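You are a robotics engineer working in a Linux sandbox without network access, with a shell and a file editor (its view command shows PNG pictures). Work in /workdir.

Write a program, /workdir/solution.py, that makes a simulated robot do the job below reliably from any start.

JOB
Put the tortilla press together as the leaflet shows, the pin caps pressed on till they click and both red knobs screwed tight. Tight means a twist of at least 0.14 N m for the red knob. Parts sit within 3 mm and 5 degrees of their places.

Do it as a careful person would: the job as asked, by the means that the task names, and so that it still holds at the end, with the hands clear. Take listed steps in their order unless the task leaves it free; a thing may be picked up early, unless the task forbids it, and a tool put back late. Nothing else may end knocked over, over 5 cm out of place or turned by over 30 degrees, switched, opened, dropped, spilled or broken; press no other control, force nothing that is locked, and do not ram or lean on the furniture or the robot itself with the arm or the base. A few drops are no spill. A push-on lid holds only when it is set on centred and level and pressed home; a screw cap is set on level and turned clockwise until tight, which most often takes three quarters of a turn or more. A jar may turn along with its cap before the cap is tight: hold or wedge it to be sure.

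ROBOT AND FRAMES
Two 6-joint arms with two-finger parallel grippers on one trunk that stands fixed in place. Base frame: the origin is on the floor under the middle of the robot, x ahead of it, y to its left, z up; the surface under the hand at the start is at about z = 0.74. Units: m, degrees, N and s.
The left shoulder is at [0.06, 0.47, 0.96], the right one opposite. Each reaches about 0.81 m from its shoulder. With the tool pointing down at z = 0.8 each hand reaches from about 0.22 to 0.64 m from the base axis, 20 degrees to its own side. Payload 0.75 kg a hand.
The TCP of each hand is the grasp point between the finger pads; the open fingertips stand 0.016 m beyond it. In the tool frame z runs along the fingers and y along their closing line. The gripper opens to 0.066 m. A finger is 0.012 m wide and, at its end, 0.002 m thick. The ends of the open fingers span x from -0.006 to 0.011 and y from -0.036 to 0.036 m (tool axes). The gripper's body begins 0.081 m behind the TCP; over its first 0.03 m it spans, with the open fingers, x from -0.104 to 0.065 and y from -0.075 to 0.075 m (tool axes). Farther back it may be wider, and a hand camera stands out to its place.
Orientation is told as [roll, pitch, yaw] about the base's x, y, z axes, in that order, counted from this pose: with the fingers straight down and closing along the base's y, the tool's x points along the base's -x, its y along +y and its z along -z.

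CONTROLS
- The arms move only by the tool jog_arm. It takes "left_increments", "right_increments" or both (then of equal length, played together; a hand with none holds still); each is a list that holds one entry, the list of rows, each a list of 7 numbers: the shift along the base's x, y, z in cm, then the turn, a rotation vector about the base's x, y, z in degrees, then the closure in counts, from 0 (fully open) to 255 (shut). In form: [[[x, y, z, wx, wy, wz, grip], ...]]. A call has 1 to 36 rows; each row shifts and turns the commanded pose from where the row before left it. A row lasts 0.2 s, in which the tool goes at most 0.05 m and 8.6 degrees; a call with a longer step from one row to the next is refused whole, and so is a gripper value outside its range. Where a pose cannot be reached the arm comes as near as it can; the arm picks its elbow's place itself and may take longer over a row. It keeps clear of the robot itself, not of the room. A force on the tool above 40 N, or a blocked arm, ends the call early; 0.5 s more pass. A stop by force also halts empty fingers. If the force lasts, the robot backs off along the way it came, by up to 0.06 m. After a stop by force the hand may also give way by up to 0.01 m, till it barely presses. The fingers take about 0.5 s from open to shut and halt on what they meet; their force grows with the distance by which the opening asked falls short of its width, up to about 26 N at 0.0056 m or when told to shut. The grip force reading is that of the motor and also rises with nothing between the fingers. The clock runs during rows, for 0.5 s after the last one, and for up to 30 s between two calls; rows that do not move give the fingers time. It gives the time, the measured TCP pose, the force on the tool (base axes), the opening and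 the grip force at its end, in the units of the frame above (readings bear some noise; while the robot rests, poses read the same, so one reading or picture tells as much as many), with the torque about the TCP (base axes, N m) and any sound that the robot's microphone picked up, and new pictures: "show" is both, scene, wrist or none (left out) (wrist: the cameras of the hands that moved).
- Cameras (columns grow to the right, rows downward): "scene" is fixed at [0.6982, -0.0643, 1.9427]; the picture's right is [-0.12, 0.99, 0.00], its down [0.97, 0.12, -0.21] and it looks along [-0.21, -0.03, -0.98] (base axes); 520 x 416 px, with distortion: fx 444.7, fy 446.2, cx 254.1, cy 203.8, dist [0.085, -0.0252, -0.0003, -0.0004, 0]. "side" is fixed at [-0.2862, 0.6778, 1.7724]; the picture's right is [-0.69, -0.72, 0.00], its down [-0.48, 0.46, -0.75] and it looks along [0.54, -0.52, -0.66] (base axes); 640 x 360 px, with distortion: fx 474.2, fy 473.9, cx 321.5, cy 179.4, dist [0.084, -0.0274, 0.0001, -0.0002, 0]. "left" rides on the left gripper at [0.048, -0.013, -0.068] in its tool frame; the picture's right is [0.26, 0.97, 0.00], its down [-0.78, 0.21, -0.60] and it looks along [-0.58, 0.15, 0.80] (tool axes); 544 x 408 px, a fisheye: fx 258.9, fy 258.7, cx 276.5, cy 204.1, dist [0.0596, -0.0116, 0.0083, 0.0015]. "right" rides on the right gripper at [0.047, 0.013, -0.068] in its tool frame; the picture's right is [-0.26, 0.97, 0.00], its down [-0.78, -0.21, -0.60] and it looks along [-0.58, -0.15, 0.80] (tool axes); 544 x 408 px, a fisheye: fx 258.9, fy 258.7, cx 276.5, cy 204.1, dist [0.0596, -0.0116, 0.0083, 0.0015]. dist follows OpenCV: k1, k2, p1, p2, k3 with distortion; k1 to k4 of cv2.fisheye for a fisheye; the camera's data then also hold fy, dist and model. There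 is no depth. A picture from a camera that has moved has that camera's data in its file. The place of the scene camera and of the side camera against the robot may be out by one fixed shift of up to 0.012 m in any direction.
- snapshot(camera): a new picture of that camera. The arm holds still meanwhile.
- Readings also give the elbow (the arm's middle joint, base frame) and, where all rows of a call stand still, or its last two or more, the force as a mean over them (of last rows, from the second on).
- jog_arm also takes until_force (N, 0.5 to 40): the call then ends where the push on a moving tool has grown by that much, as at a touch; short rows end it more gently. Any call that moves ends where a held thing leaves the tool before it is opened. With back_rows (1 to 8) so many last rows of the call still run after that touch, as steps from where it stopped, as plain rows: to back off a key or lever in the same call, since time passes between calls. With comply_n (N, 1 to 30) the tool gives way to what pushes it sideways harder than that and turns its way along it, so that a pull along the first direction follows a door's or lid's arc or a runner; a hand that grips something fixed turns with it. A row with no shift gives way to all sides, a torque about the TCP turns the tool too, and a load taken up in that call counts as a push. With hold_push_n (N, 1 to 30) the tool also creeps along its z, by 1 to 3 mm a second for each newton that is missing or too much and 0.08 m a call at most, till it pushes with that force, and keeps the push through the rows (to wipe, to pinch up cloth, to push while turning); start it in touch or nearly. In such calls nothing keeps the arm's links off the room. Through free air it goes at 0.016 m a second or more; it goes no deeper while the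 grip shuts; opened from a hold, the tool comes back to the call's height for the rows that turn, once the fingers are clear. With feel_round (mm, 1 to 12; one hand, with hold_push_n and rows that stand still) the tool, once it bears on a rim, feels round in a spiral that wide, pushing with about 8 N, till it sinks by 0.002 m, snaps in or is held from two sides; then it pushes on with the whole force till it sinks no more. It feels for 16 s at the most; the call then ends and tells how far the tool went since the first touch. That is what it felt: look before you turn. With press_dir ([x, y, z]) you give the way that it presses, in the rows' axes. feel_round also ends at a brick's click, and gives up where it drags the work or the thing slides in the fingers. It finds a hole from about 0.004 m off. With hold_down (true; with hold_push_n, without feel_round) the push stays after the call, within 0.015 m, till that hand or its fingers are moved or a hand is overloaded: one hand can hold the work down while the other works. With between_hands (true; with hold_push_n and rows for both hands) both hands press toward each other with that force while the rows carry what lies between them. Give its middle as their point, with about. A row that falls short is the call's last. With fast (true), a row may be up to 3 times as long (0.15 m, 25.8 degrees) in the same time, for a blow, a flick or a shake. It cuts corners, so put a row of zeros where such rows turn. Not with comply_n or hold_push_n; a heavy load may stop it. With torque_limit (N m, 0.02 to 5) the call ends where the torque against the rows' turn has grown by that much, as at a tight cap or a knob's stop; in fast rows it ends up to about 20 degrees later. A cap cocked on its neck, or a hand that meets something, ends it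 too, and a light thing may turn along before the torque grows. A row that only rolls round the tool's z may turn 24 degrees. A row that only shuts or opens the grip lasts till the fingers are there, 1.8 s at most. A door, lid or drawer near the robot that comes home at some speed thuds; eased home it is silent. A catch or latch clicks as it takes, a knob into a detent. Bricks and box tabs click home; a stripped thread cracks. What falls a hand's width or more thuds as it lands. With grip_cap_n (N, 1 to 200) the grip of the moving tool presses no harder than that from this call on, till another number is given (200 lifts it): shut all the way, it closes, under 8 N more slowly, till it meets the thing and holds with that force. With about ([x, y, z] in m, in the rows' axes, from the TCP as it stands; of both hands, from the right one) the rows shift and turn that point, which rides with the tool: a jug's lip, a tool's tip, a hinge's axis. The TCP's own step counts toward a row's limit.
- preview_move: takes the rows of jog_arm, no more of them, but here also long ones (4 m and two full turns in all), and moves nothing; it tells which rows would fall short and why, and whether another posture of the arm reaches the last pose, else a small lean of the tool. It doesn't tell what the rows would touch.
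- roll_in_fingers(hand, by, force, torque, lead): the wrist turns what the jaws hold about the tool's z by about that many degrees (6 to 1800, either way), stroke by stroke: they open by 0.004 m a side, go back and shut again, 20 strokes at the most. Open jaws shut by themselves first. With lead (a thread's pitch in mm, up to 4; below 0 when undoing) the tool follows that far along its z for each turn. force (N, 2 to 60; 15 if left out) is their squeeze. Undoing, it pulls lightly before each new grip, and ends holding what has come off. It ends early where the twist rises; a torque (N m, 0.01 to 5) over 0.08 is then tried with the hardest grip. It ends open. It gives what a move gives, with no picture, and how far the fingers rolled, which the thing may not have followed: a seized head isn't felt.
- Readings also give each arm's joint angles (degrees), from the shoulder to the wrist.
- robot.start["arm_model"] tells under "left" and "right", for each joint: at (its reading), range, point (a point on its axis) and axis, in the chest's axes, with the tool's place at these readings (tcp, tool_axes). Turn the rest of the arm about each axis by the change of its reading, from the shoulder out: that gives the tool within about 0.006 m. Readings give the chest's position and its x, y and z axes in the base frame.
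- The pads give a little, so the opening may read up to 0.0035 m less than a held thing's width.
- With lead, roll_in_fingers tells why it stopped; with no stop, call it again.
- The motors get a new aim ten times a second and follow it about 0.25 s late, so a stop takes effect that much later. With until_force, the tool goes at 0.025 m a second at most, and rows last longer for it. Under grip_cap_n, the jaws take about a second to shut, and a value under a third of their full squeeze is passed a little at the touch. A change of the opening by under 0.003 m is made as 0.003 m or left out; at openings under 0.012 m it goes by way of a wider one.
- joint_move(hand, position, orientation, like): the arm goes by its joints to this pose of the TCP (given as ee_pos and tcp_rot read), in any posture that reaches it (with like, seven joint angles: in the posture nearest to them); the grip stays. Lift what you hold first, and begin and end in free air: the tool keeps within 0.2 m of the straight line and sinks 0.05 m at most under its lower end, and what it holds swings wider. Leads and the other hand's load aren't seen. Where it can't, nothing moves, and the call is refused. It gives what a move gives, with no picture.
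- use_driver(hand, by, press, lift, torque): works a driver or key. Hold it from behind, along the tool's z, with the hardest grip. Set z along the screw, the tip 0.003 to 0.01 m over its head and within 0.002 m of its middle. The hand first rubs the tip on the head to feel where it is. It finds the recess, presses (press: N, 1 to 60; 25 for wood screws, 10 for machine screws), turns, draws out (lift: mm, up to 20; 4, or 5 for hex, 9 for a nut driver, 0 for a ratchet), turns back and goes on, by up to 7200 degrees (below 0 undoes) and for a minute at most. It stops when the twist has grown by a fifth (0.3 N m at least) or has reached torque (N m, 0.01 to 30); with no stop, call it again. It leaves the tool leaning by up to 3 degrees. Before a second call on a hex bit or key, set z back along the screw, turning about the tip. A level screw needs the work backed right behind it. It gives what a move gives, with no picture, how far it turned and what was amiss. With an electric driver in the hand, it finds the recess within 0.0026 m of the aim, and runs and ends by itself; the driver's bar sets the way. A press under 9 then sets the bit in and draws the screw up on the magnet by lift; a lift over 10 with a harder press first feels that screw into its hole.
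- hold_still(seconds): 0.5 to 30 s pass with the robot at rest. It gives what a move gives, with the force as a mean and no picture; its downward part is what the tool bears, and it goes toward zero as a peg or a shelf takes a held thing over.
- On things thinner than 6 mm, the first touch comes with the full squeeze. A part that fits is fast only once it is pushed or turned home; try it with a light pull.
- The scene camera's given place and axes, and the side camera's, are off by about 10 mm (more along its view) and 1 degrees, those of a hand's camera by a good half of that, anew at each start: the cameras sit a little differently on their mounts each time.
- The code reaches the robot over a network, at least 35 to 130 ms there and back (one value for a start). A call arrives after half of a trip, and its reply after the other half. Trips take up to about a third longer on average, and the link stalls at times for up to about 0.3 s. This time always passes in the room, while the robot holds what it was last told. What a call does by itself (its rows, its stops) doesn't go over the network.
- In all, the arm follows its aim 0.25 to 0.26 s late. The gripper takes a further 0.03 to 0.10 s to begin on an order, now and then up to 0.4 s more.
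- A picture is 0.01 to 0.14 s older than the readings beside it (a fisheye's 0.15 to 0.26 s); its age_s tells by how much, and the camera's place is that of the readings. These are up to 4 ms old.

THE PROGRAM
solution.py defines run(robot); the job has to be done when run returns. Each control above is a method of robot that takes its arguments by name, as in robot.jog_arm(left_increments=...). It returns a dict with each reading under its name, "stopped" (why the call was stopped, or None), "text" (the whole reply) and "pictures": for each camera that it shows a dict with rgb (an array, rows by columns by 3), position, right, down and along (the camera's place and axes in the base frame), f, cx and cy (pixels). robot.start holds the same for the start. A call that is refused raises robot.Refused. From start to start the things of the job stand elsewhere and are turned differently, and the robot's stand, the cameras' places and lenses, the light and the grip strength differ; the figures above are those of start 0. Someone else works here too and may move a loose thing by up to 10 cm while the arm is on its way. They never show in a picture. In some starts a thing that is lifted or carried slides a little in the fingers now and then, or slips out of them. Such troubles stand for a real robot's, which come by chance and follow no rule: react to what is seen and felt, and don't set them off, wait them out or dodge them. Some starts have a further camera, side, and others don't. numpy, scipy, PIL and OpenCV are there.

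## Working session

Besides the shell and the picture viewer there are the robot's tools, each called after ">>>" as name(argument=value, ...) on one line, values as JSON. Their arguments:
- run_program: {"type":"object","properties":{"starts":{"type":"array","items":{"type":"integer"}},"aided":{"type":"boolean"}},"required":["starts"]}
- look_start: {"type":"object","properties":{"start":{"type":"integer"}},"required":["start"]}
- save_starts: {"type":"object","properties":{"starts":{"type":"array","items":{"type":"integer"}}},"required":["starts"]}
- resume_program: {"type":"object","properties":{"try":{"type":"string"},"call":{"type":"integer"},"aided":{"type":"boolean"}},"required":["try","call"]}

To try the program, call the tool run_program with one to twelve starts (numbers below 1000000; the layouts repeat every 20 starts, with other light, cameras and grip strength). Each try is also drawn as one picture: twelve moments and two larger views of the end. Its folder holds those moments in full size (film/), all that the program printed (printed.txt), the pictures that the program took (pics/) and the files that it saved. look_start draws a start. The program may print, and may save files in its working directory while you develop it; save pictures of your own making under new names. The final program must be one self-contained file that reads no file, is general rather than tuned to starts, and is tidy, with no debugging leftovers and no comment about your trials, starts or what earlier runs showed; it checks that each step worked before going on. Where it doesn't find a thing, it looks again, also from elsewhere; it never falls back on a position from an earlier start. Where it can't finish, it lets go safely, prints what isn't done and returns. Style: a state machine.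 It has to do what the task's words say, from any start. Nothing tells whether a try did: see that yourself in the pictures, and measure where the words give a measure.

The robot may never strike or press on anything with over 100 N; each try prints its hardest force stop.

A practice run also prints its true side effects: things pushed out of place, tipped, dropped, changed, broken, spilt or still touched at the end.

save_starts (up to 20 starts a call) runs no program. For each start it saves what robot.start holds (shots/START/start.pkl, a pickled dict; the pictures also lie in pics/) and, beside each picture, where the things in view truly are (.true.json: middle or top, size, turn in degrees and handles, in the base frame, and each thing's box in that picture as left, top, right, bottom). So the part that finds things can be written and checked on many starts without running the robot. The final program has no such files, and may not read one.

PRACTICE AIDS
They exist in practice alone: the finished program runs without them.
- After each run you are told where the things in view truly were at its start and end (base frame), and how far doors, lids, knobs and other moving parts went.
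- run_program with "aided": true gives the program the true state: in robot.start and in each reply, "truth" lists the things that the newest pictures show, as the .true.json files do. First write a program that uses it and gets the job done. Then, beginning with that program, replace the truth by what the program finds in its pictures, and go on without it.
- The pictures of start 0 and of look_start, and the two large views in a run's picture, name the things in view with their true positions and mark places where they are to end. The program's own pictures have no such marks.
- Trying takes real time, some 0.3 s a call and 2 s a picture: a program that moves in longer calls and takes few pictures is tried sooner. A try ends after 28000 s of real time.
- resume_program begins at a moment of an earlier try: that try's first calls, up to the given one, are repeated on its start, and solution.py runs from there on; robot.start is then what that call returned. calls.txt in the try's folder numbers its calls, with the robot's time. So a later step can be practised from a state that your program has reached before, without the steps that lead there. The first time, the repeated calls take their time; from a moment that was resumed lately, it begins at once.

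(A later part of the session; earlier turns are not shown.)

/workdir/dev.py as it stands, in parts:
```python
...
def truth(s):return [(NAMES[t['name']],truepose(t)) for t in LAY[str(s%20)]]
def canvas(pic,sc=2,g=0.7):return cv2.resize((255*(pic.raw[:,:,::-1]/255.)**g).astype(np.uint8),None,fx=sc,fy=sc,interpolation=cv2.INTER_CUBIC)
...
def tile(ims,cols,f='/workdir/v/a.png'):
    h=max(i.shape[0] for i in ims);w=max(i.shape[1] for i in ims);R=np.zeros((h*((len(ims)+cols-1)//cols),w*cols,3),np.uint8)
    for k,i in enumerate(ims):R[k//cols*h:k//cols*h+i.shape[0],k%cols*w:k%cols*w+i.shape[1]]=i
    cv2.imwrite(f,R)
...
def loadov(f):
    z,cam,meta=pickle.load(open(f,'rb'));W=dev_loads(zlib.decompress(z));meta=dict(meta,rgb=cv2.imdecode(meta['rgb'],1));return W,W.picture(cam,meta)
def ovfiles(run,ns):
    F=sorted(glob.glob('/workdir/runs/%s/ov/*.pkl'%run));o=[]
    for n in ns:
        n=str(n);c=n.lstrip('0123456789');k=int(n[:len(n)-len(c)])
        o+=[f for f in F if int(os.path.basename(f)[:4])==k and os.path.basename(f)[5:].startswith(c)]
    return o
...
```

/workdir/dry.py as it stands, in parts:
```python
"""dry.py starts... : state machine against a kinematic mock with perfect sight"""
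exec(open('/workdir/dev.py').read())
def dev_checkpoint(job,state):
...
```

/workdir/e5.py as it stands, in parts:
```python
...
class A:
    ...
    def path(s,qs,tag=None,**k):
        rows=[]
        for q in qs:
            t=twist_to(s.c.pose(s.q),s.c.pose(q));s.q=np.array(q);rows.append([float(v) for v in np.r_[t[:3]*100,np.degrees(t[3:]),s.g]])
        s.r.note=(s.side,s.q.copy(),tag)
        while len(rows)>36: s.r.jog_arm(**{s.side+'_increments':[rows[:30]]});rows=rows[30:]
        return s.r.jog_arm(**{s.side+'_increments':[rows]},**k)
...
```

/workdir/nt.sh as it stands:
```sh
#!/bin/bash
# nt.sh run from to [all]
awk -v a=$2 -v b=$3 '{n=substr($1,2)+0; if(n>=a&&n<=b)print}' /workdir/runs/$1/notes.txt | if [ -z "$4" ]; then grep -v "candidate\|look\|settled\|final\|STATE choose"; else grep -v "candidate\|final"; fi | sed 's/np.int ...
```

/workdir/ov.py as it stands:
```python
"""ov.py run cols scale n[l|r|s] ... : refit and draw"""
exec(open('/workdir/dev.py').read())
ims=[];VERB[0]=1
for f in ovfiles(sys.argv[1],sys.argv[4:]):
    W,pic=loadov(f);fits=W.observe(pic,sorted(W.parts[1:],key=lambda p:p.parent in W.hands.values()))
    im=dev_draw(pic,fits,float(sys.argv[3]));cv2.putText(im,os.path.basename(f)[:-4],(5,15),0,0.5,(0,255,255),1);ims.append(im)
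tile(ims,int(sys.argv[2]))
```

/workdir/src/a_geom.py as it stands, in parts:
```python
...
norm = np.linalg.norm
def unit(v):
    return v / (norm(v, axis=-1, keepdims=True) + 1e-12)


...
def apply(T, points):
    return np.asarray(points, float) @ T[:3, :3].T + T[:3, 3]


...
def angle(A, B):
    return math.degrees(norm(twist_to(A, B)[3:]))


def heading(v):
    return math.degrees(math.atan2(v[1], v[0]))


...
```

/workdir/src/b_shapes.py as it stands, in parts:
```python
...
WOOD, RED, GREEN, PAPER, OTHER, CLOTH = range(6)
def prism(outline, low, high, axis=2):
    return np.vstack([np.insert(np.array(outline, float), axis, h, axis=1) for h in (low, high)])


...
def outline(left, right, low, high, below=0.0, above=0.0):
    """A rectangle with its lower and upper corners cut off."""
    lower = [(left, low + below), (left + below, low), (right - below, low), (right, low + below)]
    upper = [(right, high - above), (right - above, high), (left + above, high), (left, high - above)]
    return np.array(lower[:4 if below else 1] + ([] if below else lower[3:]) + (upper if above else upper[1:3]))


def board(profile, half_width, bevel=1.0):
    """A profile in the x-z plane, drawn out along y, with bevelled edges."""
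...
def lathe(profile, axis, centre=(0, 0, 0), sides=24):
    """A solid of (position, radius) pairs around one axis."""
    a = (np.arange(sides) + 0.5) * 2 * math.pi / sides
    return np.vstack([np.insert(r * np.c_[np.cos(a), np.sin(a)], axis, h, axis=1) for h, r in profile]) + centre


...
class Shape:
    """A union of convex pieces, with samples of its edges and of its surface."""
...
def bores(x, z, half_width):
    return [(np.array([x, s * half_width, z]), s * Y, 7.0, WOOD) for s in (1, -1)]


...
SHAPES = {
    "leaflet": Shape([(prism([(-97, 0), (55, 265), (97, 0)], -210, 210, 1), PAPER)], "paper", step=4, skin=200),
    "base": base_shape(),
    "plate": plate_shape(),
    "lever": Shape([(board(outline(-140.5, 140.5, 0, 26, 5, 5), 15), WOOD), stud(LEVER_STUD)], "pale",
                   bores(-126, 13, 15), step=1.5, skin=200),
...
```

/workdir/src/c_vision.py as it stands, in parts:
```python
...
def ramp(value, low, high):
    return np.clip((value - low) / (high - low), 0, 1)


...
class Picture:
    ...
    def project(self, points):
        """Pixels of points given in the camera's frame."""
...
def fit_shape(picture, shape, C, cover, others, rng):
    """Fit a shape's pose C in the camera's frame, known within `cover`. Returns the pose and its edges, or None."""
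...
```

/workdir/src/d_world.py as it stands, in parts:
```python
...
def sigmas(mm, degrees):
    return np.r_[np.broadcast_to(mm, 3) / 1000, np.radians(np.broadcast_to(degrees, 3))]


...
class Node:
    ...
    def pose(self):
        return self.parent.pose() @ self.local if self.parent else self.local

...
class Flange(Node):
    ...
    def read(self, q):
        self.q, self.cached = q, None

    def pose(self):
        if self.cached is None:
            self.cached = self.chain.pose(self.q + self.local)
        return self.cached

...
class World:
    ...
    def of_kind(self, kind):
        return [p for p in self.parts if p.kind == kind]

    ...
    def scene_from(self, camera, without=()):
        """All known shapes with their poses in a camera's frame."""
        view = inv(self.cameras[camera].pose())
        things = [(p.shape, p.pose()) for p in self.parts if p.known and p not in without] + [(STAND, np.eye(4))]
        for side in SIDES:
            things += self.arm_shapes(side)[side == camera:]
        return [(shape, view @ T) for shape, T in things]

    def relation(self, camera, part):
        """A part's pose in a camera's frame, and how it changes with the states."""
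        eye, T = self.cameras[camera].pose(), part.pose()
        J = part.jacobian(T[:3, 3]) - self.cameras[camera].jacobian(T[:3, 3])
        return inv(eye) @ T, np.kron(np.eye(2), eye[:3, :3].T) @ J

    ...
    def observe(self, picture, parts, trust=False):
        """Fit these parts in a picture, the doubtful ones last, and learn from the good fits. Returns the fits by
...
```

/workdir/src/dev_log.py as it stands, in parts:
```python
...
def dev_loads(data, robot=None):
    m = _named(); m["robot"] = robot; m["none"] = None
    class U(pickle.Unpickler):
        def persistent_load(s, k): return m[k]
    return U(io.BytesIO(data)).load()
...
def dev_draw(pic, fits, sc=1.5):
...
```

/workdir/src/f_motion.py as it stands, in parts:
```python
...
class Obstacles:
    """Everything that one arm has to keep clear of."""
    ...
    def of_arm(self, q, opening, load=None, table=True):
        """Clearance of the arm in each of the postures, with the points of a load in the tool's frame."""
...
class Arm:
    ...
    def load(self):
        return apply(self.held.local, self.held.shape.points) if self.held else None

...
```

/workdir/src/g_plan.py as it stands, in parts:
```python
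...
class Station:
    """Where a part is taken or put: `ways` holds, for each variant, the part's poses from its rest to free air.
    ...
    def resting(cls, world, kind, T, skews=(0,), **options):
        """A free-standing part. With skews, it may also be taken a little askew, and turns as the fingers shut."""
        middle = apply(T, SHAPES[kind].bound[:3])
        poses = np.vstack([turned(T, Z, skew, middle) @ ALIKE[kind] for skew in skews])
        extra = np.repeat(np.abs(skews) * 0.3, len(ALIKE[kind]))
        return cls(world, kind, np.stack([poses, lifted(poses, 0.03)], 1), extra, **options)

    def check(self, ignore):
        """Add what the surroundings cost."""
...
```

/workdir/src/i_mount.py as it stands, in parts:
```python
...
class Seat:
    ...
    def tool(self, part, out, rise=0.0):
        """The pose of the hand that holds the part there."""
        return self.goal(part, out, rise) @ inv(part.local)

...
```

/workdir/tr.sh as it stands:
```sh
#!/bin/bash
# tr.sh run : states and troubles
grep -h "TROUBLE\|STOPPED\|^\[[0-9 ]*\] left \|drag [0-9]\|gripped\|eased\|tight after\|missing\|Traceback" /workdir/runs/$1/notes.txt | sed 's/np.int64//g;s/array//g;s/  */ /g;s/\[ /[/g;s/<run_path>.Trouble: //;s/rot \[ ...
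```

```bash
cd /workdir && export OMP_NUM_THREADS=1 && ls runs/023_start4/ov | awk -F_ '$1>480 && $1<520' | tr '\n' ' '; python3 - <<'E'
exec(open('/workdir/dev.py').read())
ims=[]
for run,ns in (('023_start6',['205r','207r','226r']),('023_start4',['485s','489l','499s'])):
    for f in ovfiles(run,ns):
        W,pic=loadov(f);fits=W.observe(pic,W.parts[1:]);im=dev_draw(pic,fits,0.9);cv2.putText(im,os.path.basename(f)[:-4],(5,15),0,0.5,(0,255,255),1);ims.append(im)
tile(ims,3)
job,*_=dev_loads(open('runs/023_start6/ck/0202.pkl','rb').read())
m=job.move;print(m.side,m.grasp.point,m.grasp.width,m.grasp.tool[:3,2],angle(m.taken,np.eye(4)),heading(m.part.pose()[:3,0]),m.part.pose()[:3,3])
print([(k,T[:2,3],heading(T[:3,0])) for k,T in truth(6) if k=='tall'])
E
```

```text
0483_left.pkl 0485_scene.pkl 0487_left.pkl 0489_left.pkl 0499_scene.pkl 0515_scene.pkl 0516_scene.pkl 0517_scene.pkl 0518_scene.pkl right [0.   0.   0.09] 0.03 [ 0.    0.71 -0.71] 22.00000000000001 -102.6647944017182 [ 0.64 -0.05  0.74]
[('tall', array([0.59, 0.01]), 19.0), ('tall', array([ 0.64, -0.06]), 76.0)]
```

View /workdir/v/a.png

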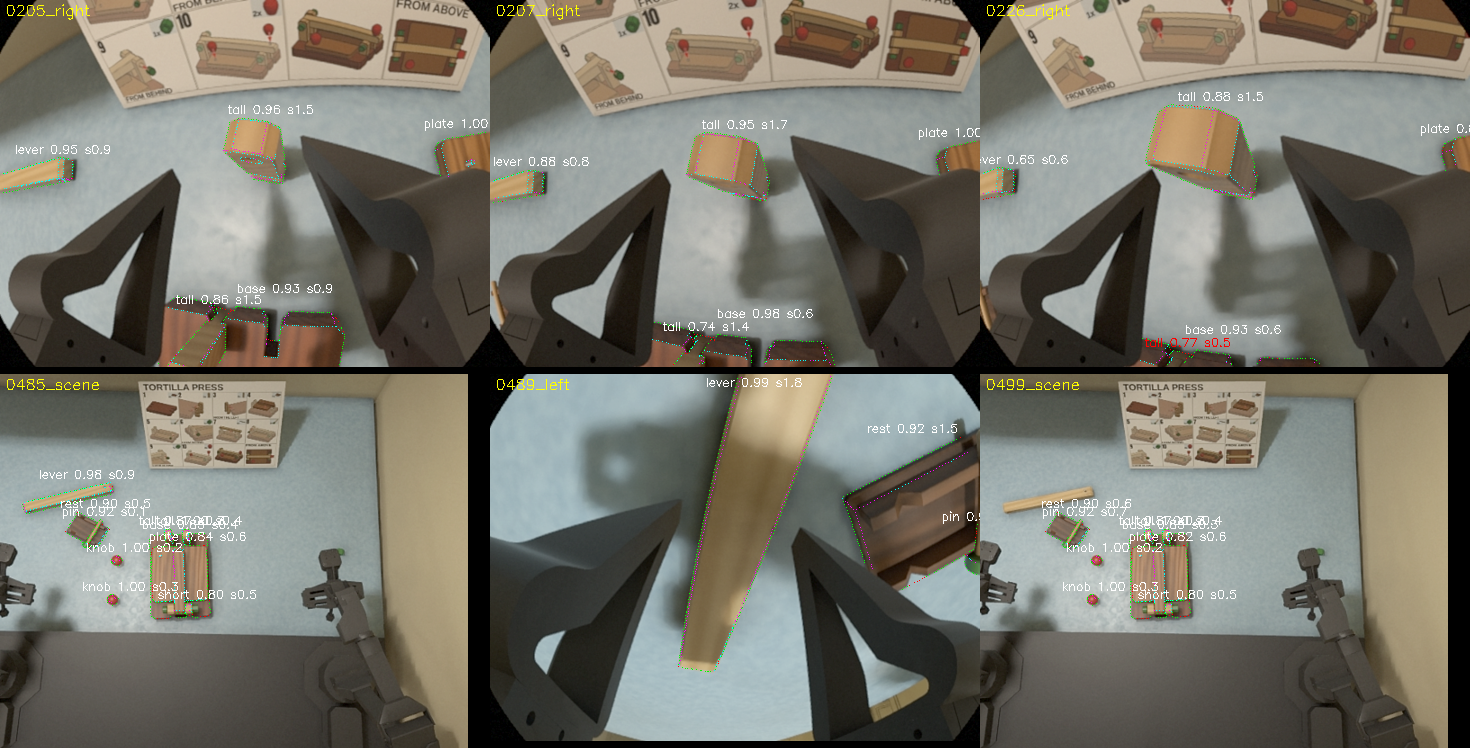

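```bash
cd /workdir && export OMP_NUM_THREADS=1 && cat > t24.py <<'E'
exec(open('/workdir/dev.py').read())
def ck(run,n):
    global J
    F=sorted(glob.glob('/workdir/runs/%s/ck/*.pkl'%run));f=[f for f in F if int(os.path.basename(f)[:4])<=n][-1]
    J,st,*_=dev_loads(open(f,'rb').read())
    for p in J.world.parts:p.shape=SHAPES[p.kind]
    return J
def who(side,q,op,load=None,skip=()):
    W=J.world;o={p.kind+str(i):round(Obstacles(W,side,other_arm=False,only=p).of_arm(q,op,load,False).min()*1000,1) for i,p in enumerate(W.parts) if p.known and p not in skip}
    o['all']=round(Obstacles(W,side,skip,False).of_arm(q,op,load).min()*1000,1);return {k:float(v) for k,v in o.items() if v<30}
def show():
    for p in J.world.parts:
        if p.known:T=p.pose();print(p.kind,(T[:3,3]*1000).round(),'yaw %.0f'%heading(T[:3,0]),'z',T[:3,2].round(2),'parent',getattr(p.parent,'kind',p.parent))
E
python3 - <<'E'
exec(open('/workdir/t24.py').read())
ck('023_start4',515);T=J.world.of_kind('lever')[0].pose();print(T)
ck('023_start2',70);show()
for k in J.world.of_kind('knob'):
    st=Station.resting(J.world,'knob',k.pose());c=st.costs.copy();print(c.min(2).round(0));st.check([k]);print(st.costs.min(2).round(0))
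E
```

```text
[[ 0.23  0.02  0.97  0.59]
 [-0.97  0.01  0.23  0.36]
 [-0.   -1.    0.02  0.75]
 [ 0.    0.    0.    1.  ]]
leaflet [831. -37. 741.] yaw -2 z [0. 0. 1.] parent None
base [ 506. -124.  740.] yaw -96 z [-0.  0.  1.] parent None
plate [ 630. -469.  740.] yaw -53 z [-0.01  0.01  1.  ] parent None
lever [545. 169. 740.] yaw -8 z [-0. -0.  1.] parent None
rest [398. 297. 740.] yaw 179 z [0.   0.01 1.  ] parent None
tall [290. 174. 740.] yaw 65 z [0. 0. 1.] parent None
tall [563.  56. 740.] yaw 69 z [-0.  0.  1.] parent None
short [ 390. -375.  740.] yaw 66 z [ 0. -0.  1.] parent None
short [ 634. -297.  740.] yaw 103 z [0. 0. 1.] parent None
pin [352. 267. 760.] yaw -1 z [0.01 0.   1.  ] parent None
pin [353. 323. 761.] yaw -1 z [0.01 0.   1.  ] parent None
knob [298. -99. 777.] yaw 168 z [-0.  0. -1.] parent None
knob [350. 154. 740.] yaw -99 z [-0.  0.  1.] parent None
cap [ 284. -362.  751.] yaw -15 z [ 0. -0.  1.] parent None
cap [ 467. -350.  751.] yaw 18 z [0.   0.01 1.  ] parent None
[[1000. 1000. 1000. 1000. 1000. 1000. 1000. 1000. 1000. 1000. 1000. 1000. 1000.]
 [1000. 1000. 1000. 1000. 1000. 1000. 1000. 1000. 1000. 1000. 1000. 1000. 1000.]]
[[1000. 1000. 1000. 1000. 1000. 1000. 1000. 1000. 1000. 1000. 1000. 1000. 1000.]
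 [1000. 1000. 1000. 1000. 1000. 1000. 1000. 1000. 1000. 1000. 1000. 1000. 1000.]]
[[   0.    0.    0.    0.    0.    0.    0.    0.    0.    0.    0.    0.    0.]
 [1000.    2.    2.    2.    2.    3. 1000. 1000.    3.    2.    2.    2.    2.]]
[[   0.    2.    1.    0.    0.    0.    0.    0.    0.    0.    0.    1.    3.]
 [1000.    2.    2.    2.    2.    4. 1000. 1000.    4.    2.    2.    3.    4.]]
```

```bash
cd /workdir && export OMP_NUM_THREADS=1 && W=120 ./tr.sh 023_start9 | awk '{k=$3" "$4" "$5" "$6" "$7; if(k!=p)print; p=k}' | head -60; W=190 ./nt.sh 023_start3 1286 1305 all | head -24
```

```text
[18 42] drag 20.9 base right [0.118 0. 0.026] [0.385 0. ] ['tall', 'tall', 'knob']
[24 55] gripped knob 32.2 
[38 78] drag 17.8 base right [0.118 0. 0.026] [0.375 0. ] ['tall', 'tall']
[46 92] gripped tall 29.0 
[58 118] drag 16.0 base right [0.118 0. 0.026] [0.385 0.015] ['tall']
[68 134] gripped tall 29.0 
[81 164] drag 14.2 base right [0.118 0. 0.026] [0.375 0.015] []
[86 173] TROUBLE the base isn't where it was ['run', 'drag', 'slide', 'reach_for', 'sight']
[90 180] missing ['base']
[106 211] drag 13.7 base right [0.118 0. 0.026] [0.385 -0.015] []
[114 224] gripped base 39.1 
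[129 254] gripped short 29.0 
[156 285] left short at [32.3 0.3 0.2] 
[168 302] gripped short 29.0 
[197 340] left short at [0.3 -0.2 0.1] 
[208 359] gripped short 29.0 
[218 371] left short at [29.5 -0.2 0.2] 
[227 388] gripped short 29.0 
[243 405] left short at [0.5 -0.5 0.4] 
[254 423] gripped tall 29.0 
[304 480] left tall at [-0.1 0.2 0.4] 
[312 496] gripped tall 29.0 
[347 542] left tall at [0.1 -0.1 0.1] 
[367 584] gripped plate 29.7 
[369 588] TROUBLE stopped in row 7 (right hand): the arm was blocked ['run', 'take', 'bring', 'travel', 'follow', 'play'
[391 622] gripped plate 29.7 
[423 671] left plate at [0.1 0.1 0.6] 
[424 672] left plate at [0.4 0.1 0.9] 
[434 695] gripped pin 20.7 
[478 749] left pin at [0.2 -2.3 0.1] 
[486 763] gripped cap 21.4 
[496 784] gripped pin 20.7 
[522 812] eased at [0.8 -0.3 0.5]  at [0.4 -0.8 0.3]  [371.616 3.372]
[526 818] left cap at [0.6 -0.9 0.1] 
[530 824] left pin at [0.3 -0.4 0.1] 
[540 852] drag 21.2 lever left [-0.11 0. 0.017] [0.627 0.375] []
[548 866] gripped lever 30.6 
[563 896] gripped lever 29.9 
[615 962] TROUBLE the lever isn't where it was ['run', 'fit', 'fit_bar', 'leave', 'sight']
[616 964] TROUBLE the left hand can't reach along its way ['run', 'recover', 'let_go', 'line', 'straight']
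[647 1010] TROUBLE no clear way for the left hand ['run', 'give_up', 'park', 'park', 'travel']
[1288 2096] shifted rest scene 0.46 1.1 -> 0.95 4.0 [-13.491 16.934 -6.271 0.018 0.489 1.426]
[1288 2096] look scene 
[1288 2096] == STATE check
[1288 2096] watch left 15.0
[1289 2102] watch right 14.9
[1291 2108] look left base:0.99/51/1.6 plate:0.93/100/1.0 lever:0.99/209/3.5 tall:1.00/11/0.4 short:0.91/45/2.2 pin:0.87/39/0.8 knob:0.81/67/2.4 cap:1.00/15/1.1
[1291 2108] look right base:1.00/30/1.5 plate:0.89/107/2.0 lever:0.98/149/3.1 tall:0.97/19/0.6 tall:0.96/34/0.5 short:0.94/41/1.8 knob:0.69/58/0.7 cap:0.99/34/1.1
[1292 2110] look left base:0.98/54/1.0 plate:0.95/95/0.9 lever:0.98/210/1.9 tall:1.00/11/0.3 short:0.95/46/1.0 pin:0.89/39/0.6 knob:0.81/66/1.1 cap:1.00/15/0.6
[1292 2110] look right base:1.00/33/0.5 plate:0.86/109/0.9 lever:0.98/151/1.6 tall:0.97/19/0.5 tall:0.96/34/0.3 short:0.95/39/1.1 knob:0.71/58/0.5 cap:0.95/40/0.9
[1292 2110] examined plate at [-1.7 -3.3 2.2] rot [0.1 0.2 0. ] lead [-1.6 -3.4 1.9]
[1292 2110] examined short upright at [-0.4 0. 1.5] rot [0.6 -0.1 0.6] lead [-0.4 -0.1 1.5]
[1292 2110] examined short upright at [-0.1 -1.2 1.2] rot [-1.9 0.1 -0.7] lead [-0.1 -0.8 1.2]
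[1292 2110] examined plate's pin at [-1. -1.7 -0.1] rot [-1.3 -0. 0.3] lead [-1.5 -1.7 -2.2]
[1292 2110] examined plate's cap at [-0.2 -1.4 -0.4] rot [-0.7 18.6 -0. ] lead [-0.2 -1.4 -0.3]
[1292 2110] examined plate's knob at [0.2 -0.1 -1.3] rot [0. 0.2 -0. ] lead [0.2 -0.1 -1.3]
[1294 2122] watch left 14.3
[1295 2128] watch right 15.8
[1297 2134] look left plate:0.97/147/2.6 lever:0.96/107/0.9 tall:1.00/37/1.4 tall:0.94/35/1.3 pin:0.98/47/1.6 cap:0.98/16/0.7 !knob:0.49/60/1.8
[1297 2134] look right base:1.00/34/0.5 plate:0.95/35/1.3 lever:0.95/155/2.2 rest:0.65/25/2.4 tall:0.82/22/0.5 tall:0.83/63/2.1 short:0.99/18/1.9 knob:0.78/32/0.5 cap:0.96/45/1.5
[1298 2135] look left plate:0.97/146/1.8 lever:0.97/106/1.0 tall:0.96/39/0.5 tall:0.97/35/0.8 pin:1.00/47/1.0 cap:1.00/16/0.3 !knob:0.47/60/1.0
[1298 2135] look right base:1.00/34/1.0 plate:0.98/36/1.2 lever:0.95/155/1.1 rest:0.68/25/1.3 tall:0.82/22/0.2 tall:0.85/63/1.3 short:0.98/18/1.2 knob:0.78/32/0.4 cap:0.94/44/0.7
[1298 2135] examined lever at [1.2 1.5 2.3] rot [-0.1 -0.5 0.5] lead [1.1 0.4 1.2]
[1298 2135] examined tall upright at [0.1 0.2 0.6] rot [-0.1 0.3 0.2] lead [0.2 0.2 0.6]
[1298 2135] examined tall upright at [0. 0.2 0.5] rot [0.3 0.3 0.5] lead [0.1 0.1 0.5]
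```

```bash
cd /workdir && export OMP_NUM_THREADS=1 && W=190 ./nt.sh 023_start9 566 616 all | grep -v settled | cut -c1-150 | tail -32; python3 ov.py 023_start9 3 0.9 83 85 86 606 609 615 2>&1 | tail -1; ls runs/023_start9/ov | awk -F_ '$1>80 && $1<90 || $1>598' | tr '\n' ' '
```

```text
[576 921] align lever 1 2.1 [0.395 -0.188 -1.581 0.359 0.111 -0.032] []
[580 925] look left base:1.00/25/0.6 plate:0.93/112/1.4 rest:0.79/62/1.4 tall:1.00/11/0.8 pin:0.84/37/3.7 knob:0.93/14/0.5 lever:0.72/171/1.0
[580 925] look right base:0.93/61/1.2 plate:0.97/64/1.9 tall:0.98/48/0.8 tall:0.99/30/0.8 pin:0.66/29/1.3 knob:0.97/22/0.0 lever:0.99/96/0.5 rest:0.63
[580 925] lower at [0. 0.9 37.7] rot [0. 0.1 -0.2] lead [0.1 1.4 38. ]
[582 928] look left base:1.00/29/0.8 plate:0.94/118/1.6 rest:0.75/60/1.3 tall:0.94/17/0.6 pin:0.73/36/0.8 knob:1.00/13/0.2 lever:0.66/155/1.6
[582 928] shifted lever right 0.53 2.2 -> 1.00 1.3 [-0.913 -0.336 -1.052 2.832 -0.796 -1.96 ]
[582 928] look right base:0.91/59/0.7 plate:0.94/62/1.6 tall:0.96/46/0.9 tall:0.98/26/0.5 knob:1.00/22/0.5 rest:0.61/34/0.2 pin:0.62/29/0.8 lever:1.00
[582 928] lower at [-0.8 1.7 28.6] rot [1.2 3.4 -0.7] lead [0.2 2.8 36. ]
[584 930] shifted lever left 0.63 2.6 -> 0.84 1.6 [-0.994 4.023 1.954 -8.205 -1.451 -1.394]
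[584 930] look left base:0.97/33/1.1 plate:0.96/126/1.5 rest:0.80/51/1.1 tall:0.74/23/0.6 pin:1.00/12/1.2 pin:0.81/37/0.3 lever:0.84/184/1.6
[584 930] look right base:0.89/60/0.6 plate:0.99/66/1.1 rest:0.56/19/0.2 tall:0.96/49/1.4 tall:0.96/28/0.5 knob:1.00/23/0.6 lever:0.99/88/1.9 pin:0.61
[584 930] lower at [-2.2 0.6 17.4] rot [-0.1 8.9 -0.6] lead [1.3 1.9 36.7]
[585 932] look left base:1.00/31/0.8 plate:0.96/128/1.0 rest:0.78/51/0.8 tall:1.00/15/0.4 pin:1.00/12/0.4 pin:0.76/37/0.3 lever:0.72/183/0.7
[585 932] look right base:0.90/59/0.6 plate:0.98/65/1.1 rest:0.58/19/0.2 tall:0.97/47/1.4 tall:0.95/28/0.4 knob:1.00/23/0.5 lever:0.99/88/0.8 pin:0.64
[585 932] align lever 0 38.9 [1.565 0.71 -13.409 -0.95 8.824 0.581] []
[591 938] look left base:0.95/39/0.4 plate:0.83/167/2.0 rest:0.73/41/0.7 tall:0.65/32/0.5 pin:1.00/18/1.6 pin:0.91/31/0.3 !lever:0.51/135/2.1
[591 938] look right base:0.89/59/0.6 plate:0.97/65/1.9 tall:0.98/38/1.9 tall:0.72/40/0.4 knob:1.00/23/0.7 !rest:0.51/36/0.4 pin:0.61/28/0.3 !lever:0.
[591 938] align lever 1 9.8 [0.855 2.267 -8.658 0.807 -0.113 0.637] []
[597 944] look left base:0.88/36/1.3 rest:0.71/41/0.8 pin:1.00/17/0.8 pin:0.92/30/0.7 plate:0.64/154/2.1 !tall:0.54/35/0.5 !lever:0.46/142/2.4
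[597 944] look right base:0.89/59/0.6 plate:0.70/96/2.6 tall:0.96/36/1.6 !pin:0.44/18/0.3 knob:1.00/23/0.8 rest:0.57/36/0.4 tall:0.62/41/0.3 !lever:0.
[597 944] align lever 2 3.6 [0.089 2.388 -0.582 0.612 0.168 0.218] []
[603 949] look left base:0.89/39/0.8 plate:0.84/159/1.9 rest:0.70/40/0.9 tall:0.79/14/1.5 pin:1.00/17/0.8 pin:0.93/30/0.5 !tall:0.36/33/0.3 !lever:0.3
[603 949] look right base:0.91/58/0.7 plate:0.74/90/1.0 tall:0.91/34/1.0 tall:0.67/40/0.3 !pin:0.50/18/0.7 knob:0.96/23/0.8 rest:0.60/36/0.5 !lever:0.
[603 949] align lever 3 1.9 [1.158 0.581 -0.376 0.227 -0.206 0.253] []
[609 955] down at [1.1 1.5 3.6] rot [0.4 0.1 -0.5] lead [1.1 2.4 3.7]
[610 956] down at [1.2 0.1 -2.7] rot [-0.3 -0.1 0. ] lead [1.1 0.1 -2.9]
[614 961] look left base:0.77/39/1.5 rest:0.69/36/1.2 !pin:0.18/11/0.5 pin:0.86/29/0.6 !plate:0.19/137/1.7 !lever:0.18/97/1.6 tall:0.61/31/3.3 !tall:0
[615 962] look left base:0.75/38/0.3 rest:0.66/35/0.5 tall:0.73/15/1.5 pin:0.86/29/0.6 !plate:0.20/139/1.3 !lever:0.16/99/1.1 !tall:0.20/42/0.4
[615 962] TROUBLE <run_path>.Trouble: the lever isn't where it was ['run', 'fit', 'fit_bar', 'leave', 'sight']
[615 962] == STATE recover
[616 964] TROUBLE <run_path>.Trouble: the left hand can't reach along its way ['run', 'recover', 'let_go', 'line', 'straight']
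[616 964] == STATE recover
0081_scene.pkl 0083_right.pkl 0085_right.pkl 0086_right.pkl 0603_left.pkl 0603_right.pkl 0614_left.pkl 0615_left.pkl 
```

```bash
cd /workdir && export OMP_NUM_THREADS=1 && python3 ov.py 023_start9 3 0.9 85 580r 584r 584l 603r 615 2>&1 | tail -1
```

```text
shifted lever left 0.63 2.6 -> 0.84 1.6 [-0.99  4.02  1.95 -8.2  -1.45 -1.39]
```

View /workdir/v/a.png

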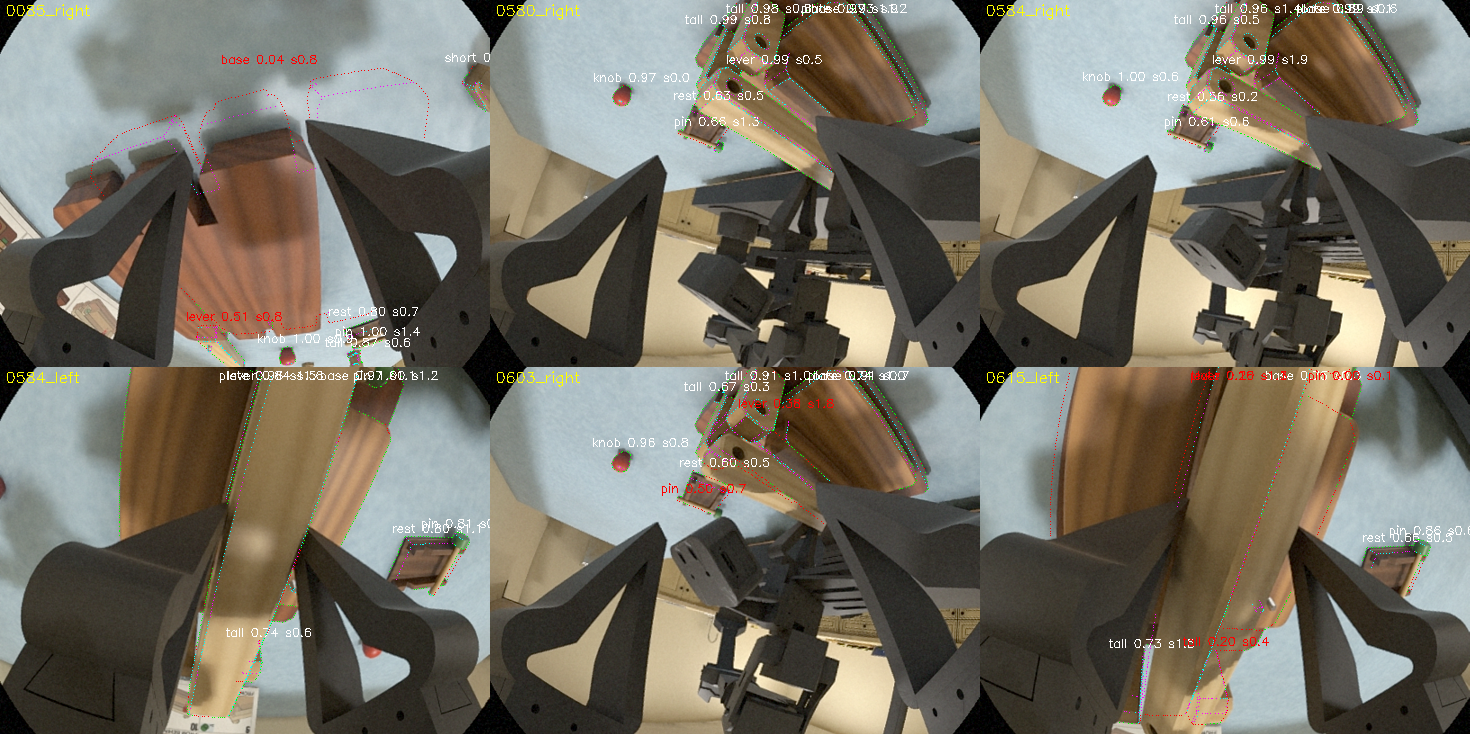

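```bash
cd /workdir && export OMP_NUM_THREADS=1 && python3 - <<'E'
import json
L=json.load(open('layouts.json'))
seen=set()
for t in L['0']:
    if t['name'] not in seen: seen.add(t['name']);print({k:v for k,v in t.items() if k not in('box',)})
E
cat > t25.py <<'E'
"""collect close-up samples per kind -> /tmp/samp_KIND.pkl"""
exec(open('/workdir/dev.py').read())
import re
rng=np.random.default_rng(1)
cands={k:[] for k in SHAPES}
for run in sorted(glob.glob('/workdir/runs/023_start*')):
    for l in open(run+'/notes.txt'):
        m=re.match(r'\[(\d+) \d+\] look (left|right) (.*)',l)
        if m:
            if run.endswith('9') and int(m[1])>580: continue
            for k,q,s in re.findall(r'(?<![!a-z])([a-z]+):([\d.]+)/(\d+)',m[3]):
                if int(s)>={'cap':45,'knob':55,'pin':70}.get(k,90) and float(q)>0.6:cands[k].append((run,int(m[1]),m[2]))
for k,c in cands.items():
    print(k,len(c))
pickle.dump(cands,open('/tmp/cands.pkl','wb'))
E
python3 t25.py
```

```text
{'name': 'press base', 'centre': [0.546, -0.049, 0.756], 'size': [0.26, 0.18, 0.032], 'yaw': -67.0, 'tilt': 0, 'foot_top_z': [0.74, 0.772]}
{'name': 'short upright', 'centre': [0.366, 0.066, 0.781], 'size': [0.03, 0.02, 0.082], 'yaw': -24.0, 'tilt': 0, 'foot_top_z': [0.74, 0.822]}
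{'name': 'tall upright', 'centre': [0.503, 0.187, 0.795], 'size': [0.03, 0.02, 0.11], 'yaw': 39.0, 'tilt': 0, 'foot_top_z': [0.74, 0.85]}
{'name': 'pressing plate', 'centre': [0.685, -0.444, 0.763], 'size': [0.21, 0.17, 0.046], 'yaw': -151.0, 'tilt': 0, 'foot_top_z': [0.74, 0.786]}
{'name': 'press lever', 'centre': [0.683, 0.312, 0.759], 'size': [0.281, 0.03, 0.038], 'yaw': -115.0, 'tilt': 0, 'foot_top_z': [0.74, 0.778]}
{'name': 'hinge pin', 'centre': [0.516, 0.331, 0.761], 'size': [0.022, 0.022, 0.099], 'yaw': -67.0, 'tilt': 90, 'foot_top_z': [0.75, 0.772]}
{'name': 'red knob', 'centre': [0.467, -0.5, 0.758], 'size': [0.034, 0.034, 0.036], 'yaw': 153.0, 'tilt': 0, 'foot_top_z': [0.74, 0.776]}
{'name': 'pin cap', 'centre': [0.455, -0.38, 0.751], 'size': [0.022, 0.022, 0.018], 'yaw': -124.0, 'tilt': 90, 'foot_top_z': [0.74, 0.762]}
{'name': 'pin rest', 'centre': [0.529, 0.307, 0.751], 'size': [0.11, 0.075, 0.022], 'yaw': -67.0, 'tilt': 0, 'foot_top_z': [0.74, 0.762]}
leaflet 0
base 731
plate 642
lever 330
rest 9
tall 316
short 311
pin 65
cap 144
knob 111
```

```bash
cd /workdir && export OMP_NUM_THREADS=1 && cat > t26.py <<'E'
"""t26.py kind : refine dims"""
exec(open('/workdir/dev.py').read())
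kind=sys.argv[1];N=int(sys.argv[2]) if len(sys.argv)>2 else 50
cands=pickle.load(open('/tmp/cands.pkl','rb'))[kind];rng=np.random.default_rng(1)
S=[]
for i in rng.permutation(len(cands))[:N]:
    run,n,cam=cands[i];F=ovfiles(os.path.basename(run),[str(n)+cam[0]])
    if not F:continue
    W,pic=loadov(F[0]);fits=W.observe(pic,sorted(W.parts[1:],key=lambda p:p.parent in W.hands.values()))
    P=[p for p in fits if p.kind==kind and fits[p].taken]
    if not P:continue
    p=max(P,key=lambda p:fits[p].support);C,A=W.relation(cam,p)
    if abs(p.pose()[2,2])<0.9 and kind not in('cap','pin'):continue
    S.append((pic,C,A@W.P@A.T+np.diag(sigmas(1.2,0.5)**2),W.scene_from(cam,[p]),F[0]))
print(kind,len(S))
def lever(H,ch,bev,hz,hx,sx,sh,L,hr):
    return Shape([(board(outline(-L,L,0,H,ch,ch),15,bev),WOOD),(lathe([(0,2.7),(sh,2.7)],2,(sx,0,H),12),OTHER)],"pale",[(np.array([hx,s*15,hz]),s*Y,hr,WOOD) for s in(1,-1)],step=1.5,skin=20)
def plate(T,cc,x0,rc,tz,tc,hx,hz,sx,sy,sh,hw,bev,sb):
    slab=prism(outline(-85,85,-85,85,cc,cc),0,T) if sb<0.02 else np.vstack([prism(outline(-85,85,-85,85,cc,cc),sb,T-sb),prism(outline(-85+sb,85-sb,-85+sb,85-sb,cc-.4*sb,cc-.4*sb),0,T)])
    rib=board(np.array([(x0,T),(85,T),(85,46),(x0+rc,46),(x0,46-rc)],float),hw,bev)
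    tongue=board(np.array([(85,tz),(125-tc,tz),(125,tz+tc),(125,46-tc),(125-tc,46),(85,46)],float),hw,bev)
    return Shape([(slab,WOOD),(rib,WOOD),(tongue,WOOD),(lathe([(0,2.7),(sh,2.7)],2,(sx,sy,T),12),OTHER)],"plate",bores(hx,hz,hw),step=1.5,skin=20)
def upright(H):
    def f(foot,neck,nw,ch,bev,hz,hr):
        pieces=[board(outline(-15,15,0,foot),10,bev),board(outline(-15,15,foot,neck),nw,bev),board(outline(-15,15,neck,H,above=ch),10,bev)]
        return Shape([(v,WOOD) for v in pieces],"pale",[(np.array([0,s*10,H-hz]),s*Y,hr,WOOD) for s in(1,-1)],skin=20)
    return f
def knob(r0,z1,r1,z2,r2,r3):return Shape([(lathe([(0,r0),(z1,r1),(z2,r2),(36,r3)],2),RED)],"red",skin=20)
def cap(r,l,hr):return Shape([(lathe([(-l,r/math.cos(math.pi/8)),(l,r/math.cos(math.pi/8))],0,sides=8),GREEN)],"green",[(np.array([-l,0,0]),-X,hr,GREEN)],step=0.7,skin=20)
def pin(r,h,rs,c,rt):return Shape([(lathe([(-6,r),(h,r)],0),GREEN),(lathe([(h,rs),(93-c,rs),(93,rt)],0),WOOD)],"pale",skin=20)
M={'lever':(lever,dict(H=28,ch=5,bev=1,hz=14,hx=-126,sx=120,sh=10,L=140.5,hr=7)),
 'plate':(plate,dict(T=16,cc=8,x0=-68,rc=6,tz=18,tc=6,hx=110,hz=32,sx=-55.5,sy=-58,sh=10,hw=15,bev=0.01,sb=0.0)),
 'tall':(upright(110),dict(foot=10,neck=34,nw=6,ch=7,bev=1,hz=18,hr=7)),'short':(upright(82),dict(foot=10,neck=34,nw=6,ch=7,bev=1,hz=18,hr=7)),
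 'knob':(knob,dict(r0=8.7,z1=20.3,r1=16.4,z2=29.8,r2=15.4,r3=10.3)),'cap':(cap,dict(r=11,l=9,hr=7)),'pin':(pin,dict(r=11,h=6,rs=5,c=2.5,rt=3))}
make,par=M[kind]
def ev(par):
    sh=make(**par);tot=n=0
    for pic,C,cover,oth,f in S:
        r=fit_shape(pic,sh,C,cover,oth,np.random.default_rng(0))
        if r:
            e=r[1];tot+=np.sum((np.exp(-0.5*(e.miss/0.8)**2)*ramp(e.found,0.1,0.4)-0.3)*e.seen);n+=e.seen.sum()
    return tot/len(S),tot/n+0.3
if len(sys.argv)>3:par.update(eval(sys.argv[3]))
best=ev(par);print(best)
for rnd,steps in enumerate(((-2,-1,1,2),(-0.5,0.5))):
  for k in par:
    vals={0:best}
    for d in steps:
        d*=0.5 if k in('bev','sb','hw','nw','r','rs') else 1
        if k in('bev','sb','c') and par[k]+d<0.01:continue
        try:vals[d]=ev({**par,k:par[k]+d})
        except Exception as e:pass
    d=max(vals,key=lambda d:vals[d][0]);print(k,par[k],' '.join('%+.1f:%.1f'%(a,vals[a][0]-best[0]) for a in sorted(vals) if a),flush=True) if rnd==0 else None
    if vals[d][0]>best[0]+0.05:par[k]+=d;best=vals[d]
print(par,best)
E
(python3 t26.py lever 40 > /tmp/lever.txt; python3 t26.py knob 40 > /tmp/knob.txt; python3 t26.py cap 40 > /tmp/cap.txt;  python3 t26.py pin 40 > /tmp/pin.txt) 2>&1 & (python3 t26.py plate 40 > /tmp/plate.txt; python3 t26.py tall 40 > /tmp/tall.txt) 2>&1; wait; cat /tmp/{lever,plate,tall,knob,cap,pin}.txt
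```

```text
lever 40
(np.float64(104.86908471128022), np.float64(0.6099655204648791))
H 28 -2.0:17.5 -1.0:14.9 +1.0:-15.8 +2.0:-21.2
ch 5 -2.0:-1.9 -1.0:-1.1 +1.0:2.1 +2.0:-1.6
bev 1 -0.5:28.2 +0.5:1.9 +1.0:0.1
hz 14 -2.0:0.3 -1.0:0.9 +1.0:-0.4 +2.0:-0.1
hx -126 -2.0:-1.0 -1.0:-0.7 +1.0:0.3 +2.0:-0.8
sx 120 -2.0:0.2 -1.0:0.3 +1.0:-0.4 +2.0:-0.5
sh 10 -2.0:-0.2 -1.0:-0.1 +1.0:-0.1 +2.0:-0.3
L 140.5 -2.0:-3.4 -1.0:-0.5 +1.0:0.4 +2.0:-0.7
hr 7 -2.0:-0.1 -1.0:0.3 +1.0:0.0 +2.0:-1.3
{'H': 25.5, 'ch': 6, 'bev': 0.25, 'hz': 13, 'hx': -125.5, 'sx': 119, 'sh': 10, 'L': 141.5, 'hr': 6} (np.float64(182.77651348468578), np.float64(0.8264679584782482))
plate 40
(np.float64(107.97442686680581), np.float64(0.6993875600769588))
T 16 -2.0:-4.4 -1.0:-1.2 +1.0:-1.5 +2.0:-7.5
cc 8 -2.0:-0.7 -1.0:-0.8 +1.0:-2.0 +2.0:-4.8
x0 -68 -2.0:-3.0 -1.0:-1.6 +1.0:-0.5 +2.0:-0.9
rc 6 -2.0:-2.9 -1.0:-0.4 +1.0:-1.3 +2.0:-1.2
tz 18 -2.0:-1.8 -1.0:-0.7 +1.0:1.5 +2.0:-0.4
tc 6 -2.0:-7.6 -1.0:-2.9 +1.0:-5.0 +2.0:-8.5
hx 110 -2.0:0.0 -1.0:-0.0 +1.0:0.0 +2.0:-0.0
hz 32 -2.0:-0.0 -1.0:-0.0 +1.0:0.0 +2.0:0.0
sx -55.5 -2.0:-0.2 -1.0:0.2 +1.0:-0.1 +2.0:0.2
sy -58 -2.0:-0.3 -1.0:-0.3 +1.0:0.5 +2.0:-0.8
sh 10 -2.0:-0.6 -1.0:0.1 +1.0:-0.1 +2.0:-0.4
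hw 15 -1.0:-14.7 -0.5:-1.8 +0.5:-9.4 +1.0:-12.6
bev 0.01 +0.5:-8.5 +1.0:-10.2
sb 0.0 +0.5:14.8 +1.0:3.7
{'T': 16, 'cc': 8, 'x0': -67.5, 'rc': 6.5, 'tz': 19, 'tc': 6, 'hx': 110.5, 'hz': 32, 'sx': -53.5, 'sy': -57, 'sh': 9, 'hw': 14.75, 'bev': 0.01, 'sb': 0.25} (np.float64(136.36963456769888), np.float64(0.7095491690598359))
tall 40
(np.float64(71.22048534048471), np.float64(0.5585370191142016))
foot 10 -2.0:-1.1 -1.0:0.0 +1.0:1.2 +2.0:0.9
neck 34 -2.0:3.4 -1.0:3.1 +1.0:-0.3 +2.0:-0.5
nw 6 -1.0:-1.0 -0.5:-1.0 +0.5:-0.5 +1.0:-1.3
ch 7 -2.0:-2.1 -1.0:33.9 +1.0:-9.4 +2.0:-15.1
bev 1 -0.5:-22.3 +0.5:-35.6 +1.0:-55.9
hz 18 -2.0:-8.8 -1.0:-6.6 +1.0:-4.9 +2.0:-8.4
hr 7 -2.0:-6.9 -1.0:-7.0 +1.0:-10.2 +2.0:-12.4
{'foot': 11, 'neck': 32.5, 'nw': 6, 'ch': 6, 'bev': 1, 'hz': 18, 'hr': 7} (np.float64(109.77817847308225), np.float64(0.698288175866058))
knob 40
(np.float64(27.589162482537212), np.float64(0.5205368703640065))
r0 8.7 -2.0:-3.4 -1.0:-1.5 +1.0:0.7 +2.0:-0.5
z1 20.3 -2.0:0.1 -1.0:0.4 +1.0:0.2 +2.0:-1.8
r1 16.4 -2.0:-16.9 -1.0:-10.2 +1.0:-4.1 +2.0:-17.3
z2 29.8 -2.0:-6.4 -1.0:-3.7 +1.0:-11.7 +2.0:-17.7
r2 15.4 -2.0:-15.1 -1.0:-11.1 +1.0:-13.7 +2.0:-23.0
r3 10.3 -2.0:-10.7 -1.0:-7.7 +1.0:-2.8 +2.0:-7.7
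{'r0': 10.2, 'z1': 19.3, 'r1': 16.4, 'z2': 29.8, 'r2': 15.4, 'r3': 10.3} (np.float64(29.585949125492117), np.float64(0.526019473838748))
cap 40
(np.float64(50.4963535088101), np.float64(0.7673424665322546))
r 11 -1.0:-26.1 -0.5:-7.2 +0.5:-1.1 +1.0:-17.6
l 9 -2.0:-14.7 -1.0:-2.2 +1.0:-9.3 +2.0:-12.5
hr 7 -2.0:0.0 -1.0:0.0 +1.0:0.0 +2.0:0.0
{'r': 11.25, 'l': 9, 'hr': 7} (np.float64(51.01634397147935), np.float64(0.7776811233284584))
pin 40
(np.float64(64.26632261426533), np.float64(0.7889961773959698))
r 11 -1.0:-10.3 -0.5:-1.5 +0.5:-5.1 +1.0:-8.0
h 6 -2.0:-10.7 -1.0:-7.1 +1.0:-1.3 +2.0:-4.1
rs 5 -1.0:-32.6 -0.5:-31.3 +0.5:-24.4 +1.0:-31.8
c 2.5 -2.0:-1.8 -1.0:-0.1 +1.0:-1.2 +2.0:-0.2
rt 3 -2.0:-0.6 -1.0:-0.4 +1.0:0.1 +2.0:-1.3
{'r': 10.75, 'h': 6.5, 'rs': 5, 'c': 2.5, 'rt': 4} (np.float64(67.48048960935469), np.float64(0.8038677588900853))
```

```bash
cd /workdir && export OMP_NUM_THREADS=1 && python3 - <<'E'
src=open('t26.py').read().split("make,par=M[kind]")[0]
import sys
ims=[]
for kind,n,par,pick in (('lever',30,dict(H=26,ch=6,bev=0.05,hz=13,hx=-126,sx=120,sh=12,L=140.5,hr=7),4),('knob',30,{},2),('tall',30,dict(ch=6,foot=11,neck=33),2)):
    sys.argv=['',kind,str(n)];exec(src)
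    make,p0=M[kind];sh=make(**{**p0,**par});R=[]
    for pic,C,cover,oth,f in S:
        C2,e=fit_shape(pic,sh,C,cover,oth,np.random.default_rng(0))
        v=unit(-C2[:3,3])@C2[:3,:3]
        R.append((abs(v[1]) if kind=='lever' else -abs(v[2]),pic,C2,e,f))
    R.sort(key=lambda r:-r[0])
    for _,pic,C2,e,f in R[:pick]:
        sc=4;im=canvas(pic,sc);uv=pic.project(apply(C2,e.points))
        for u,g in zip(uv,e.good):cv2.circle(im,(int((u[0]+.5)*sc),int((u[1]+.5)*sc)),1,(0,255,0) if g>.3 else (255,0,255),-1)
        c=uv.mean(0) if kind!='lever' else min([pic.project(apply(C2,[x,0,0.013])) for x in(-.12,.12)],key=lambda u:norm(u-pic.centre))
        c=np.clip((c*sc).astype(int),[190,190],np.array(im.shape[1::-1])-190);im=im[c[1]-190:c[1]+190,c[0]-190:c[0]+190].copy();cv2.putText(im,f[-28:-4],(3,12),0,0.4,(0,255,255));ims.append(im)
tile(ims,4)
E
```

```text
lever 30
knob 30
tall 30
```

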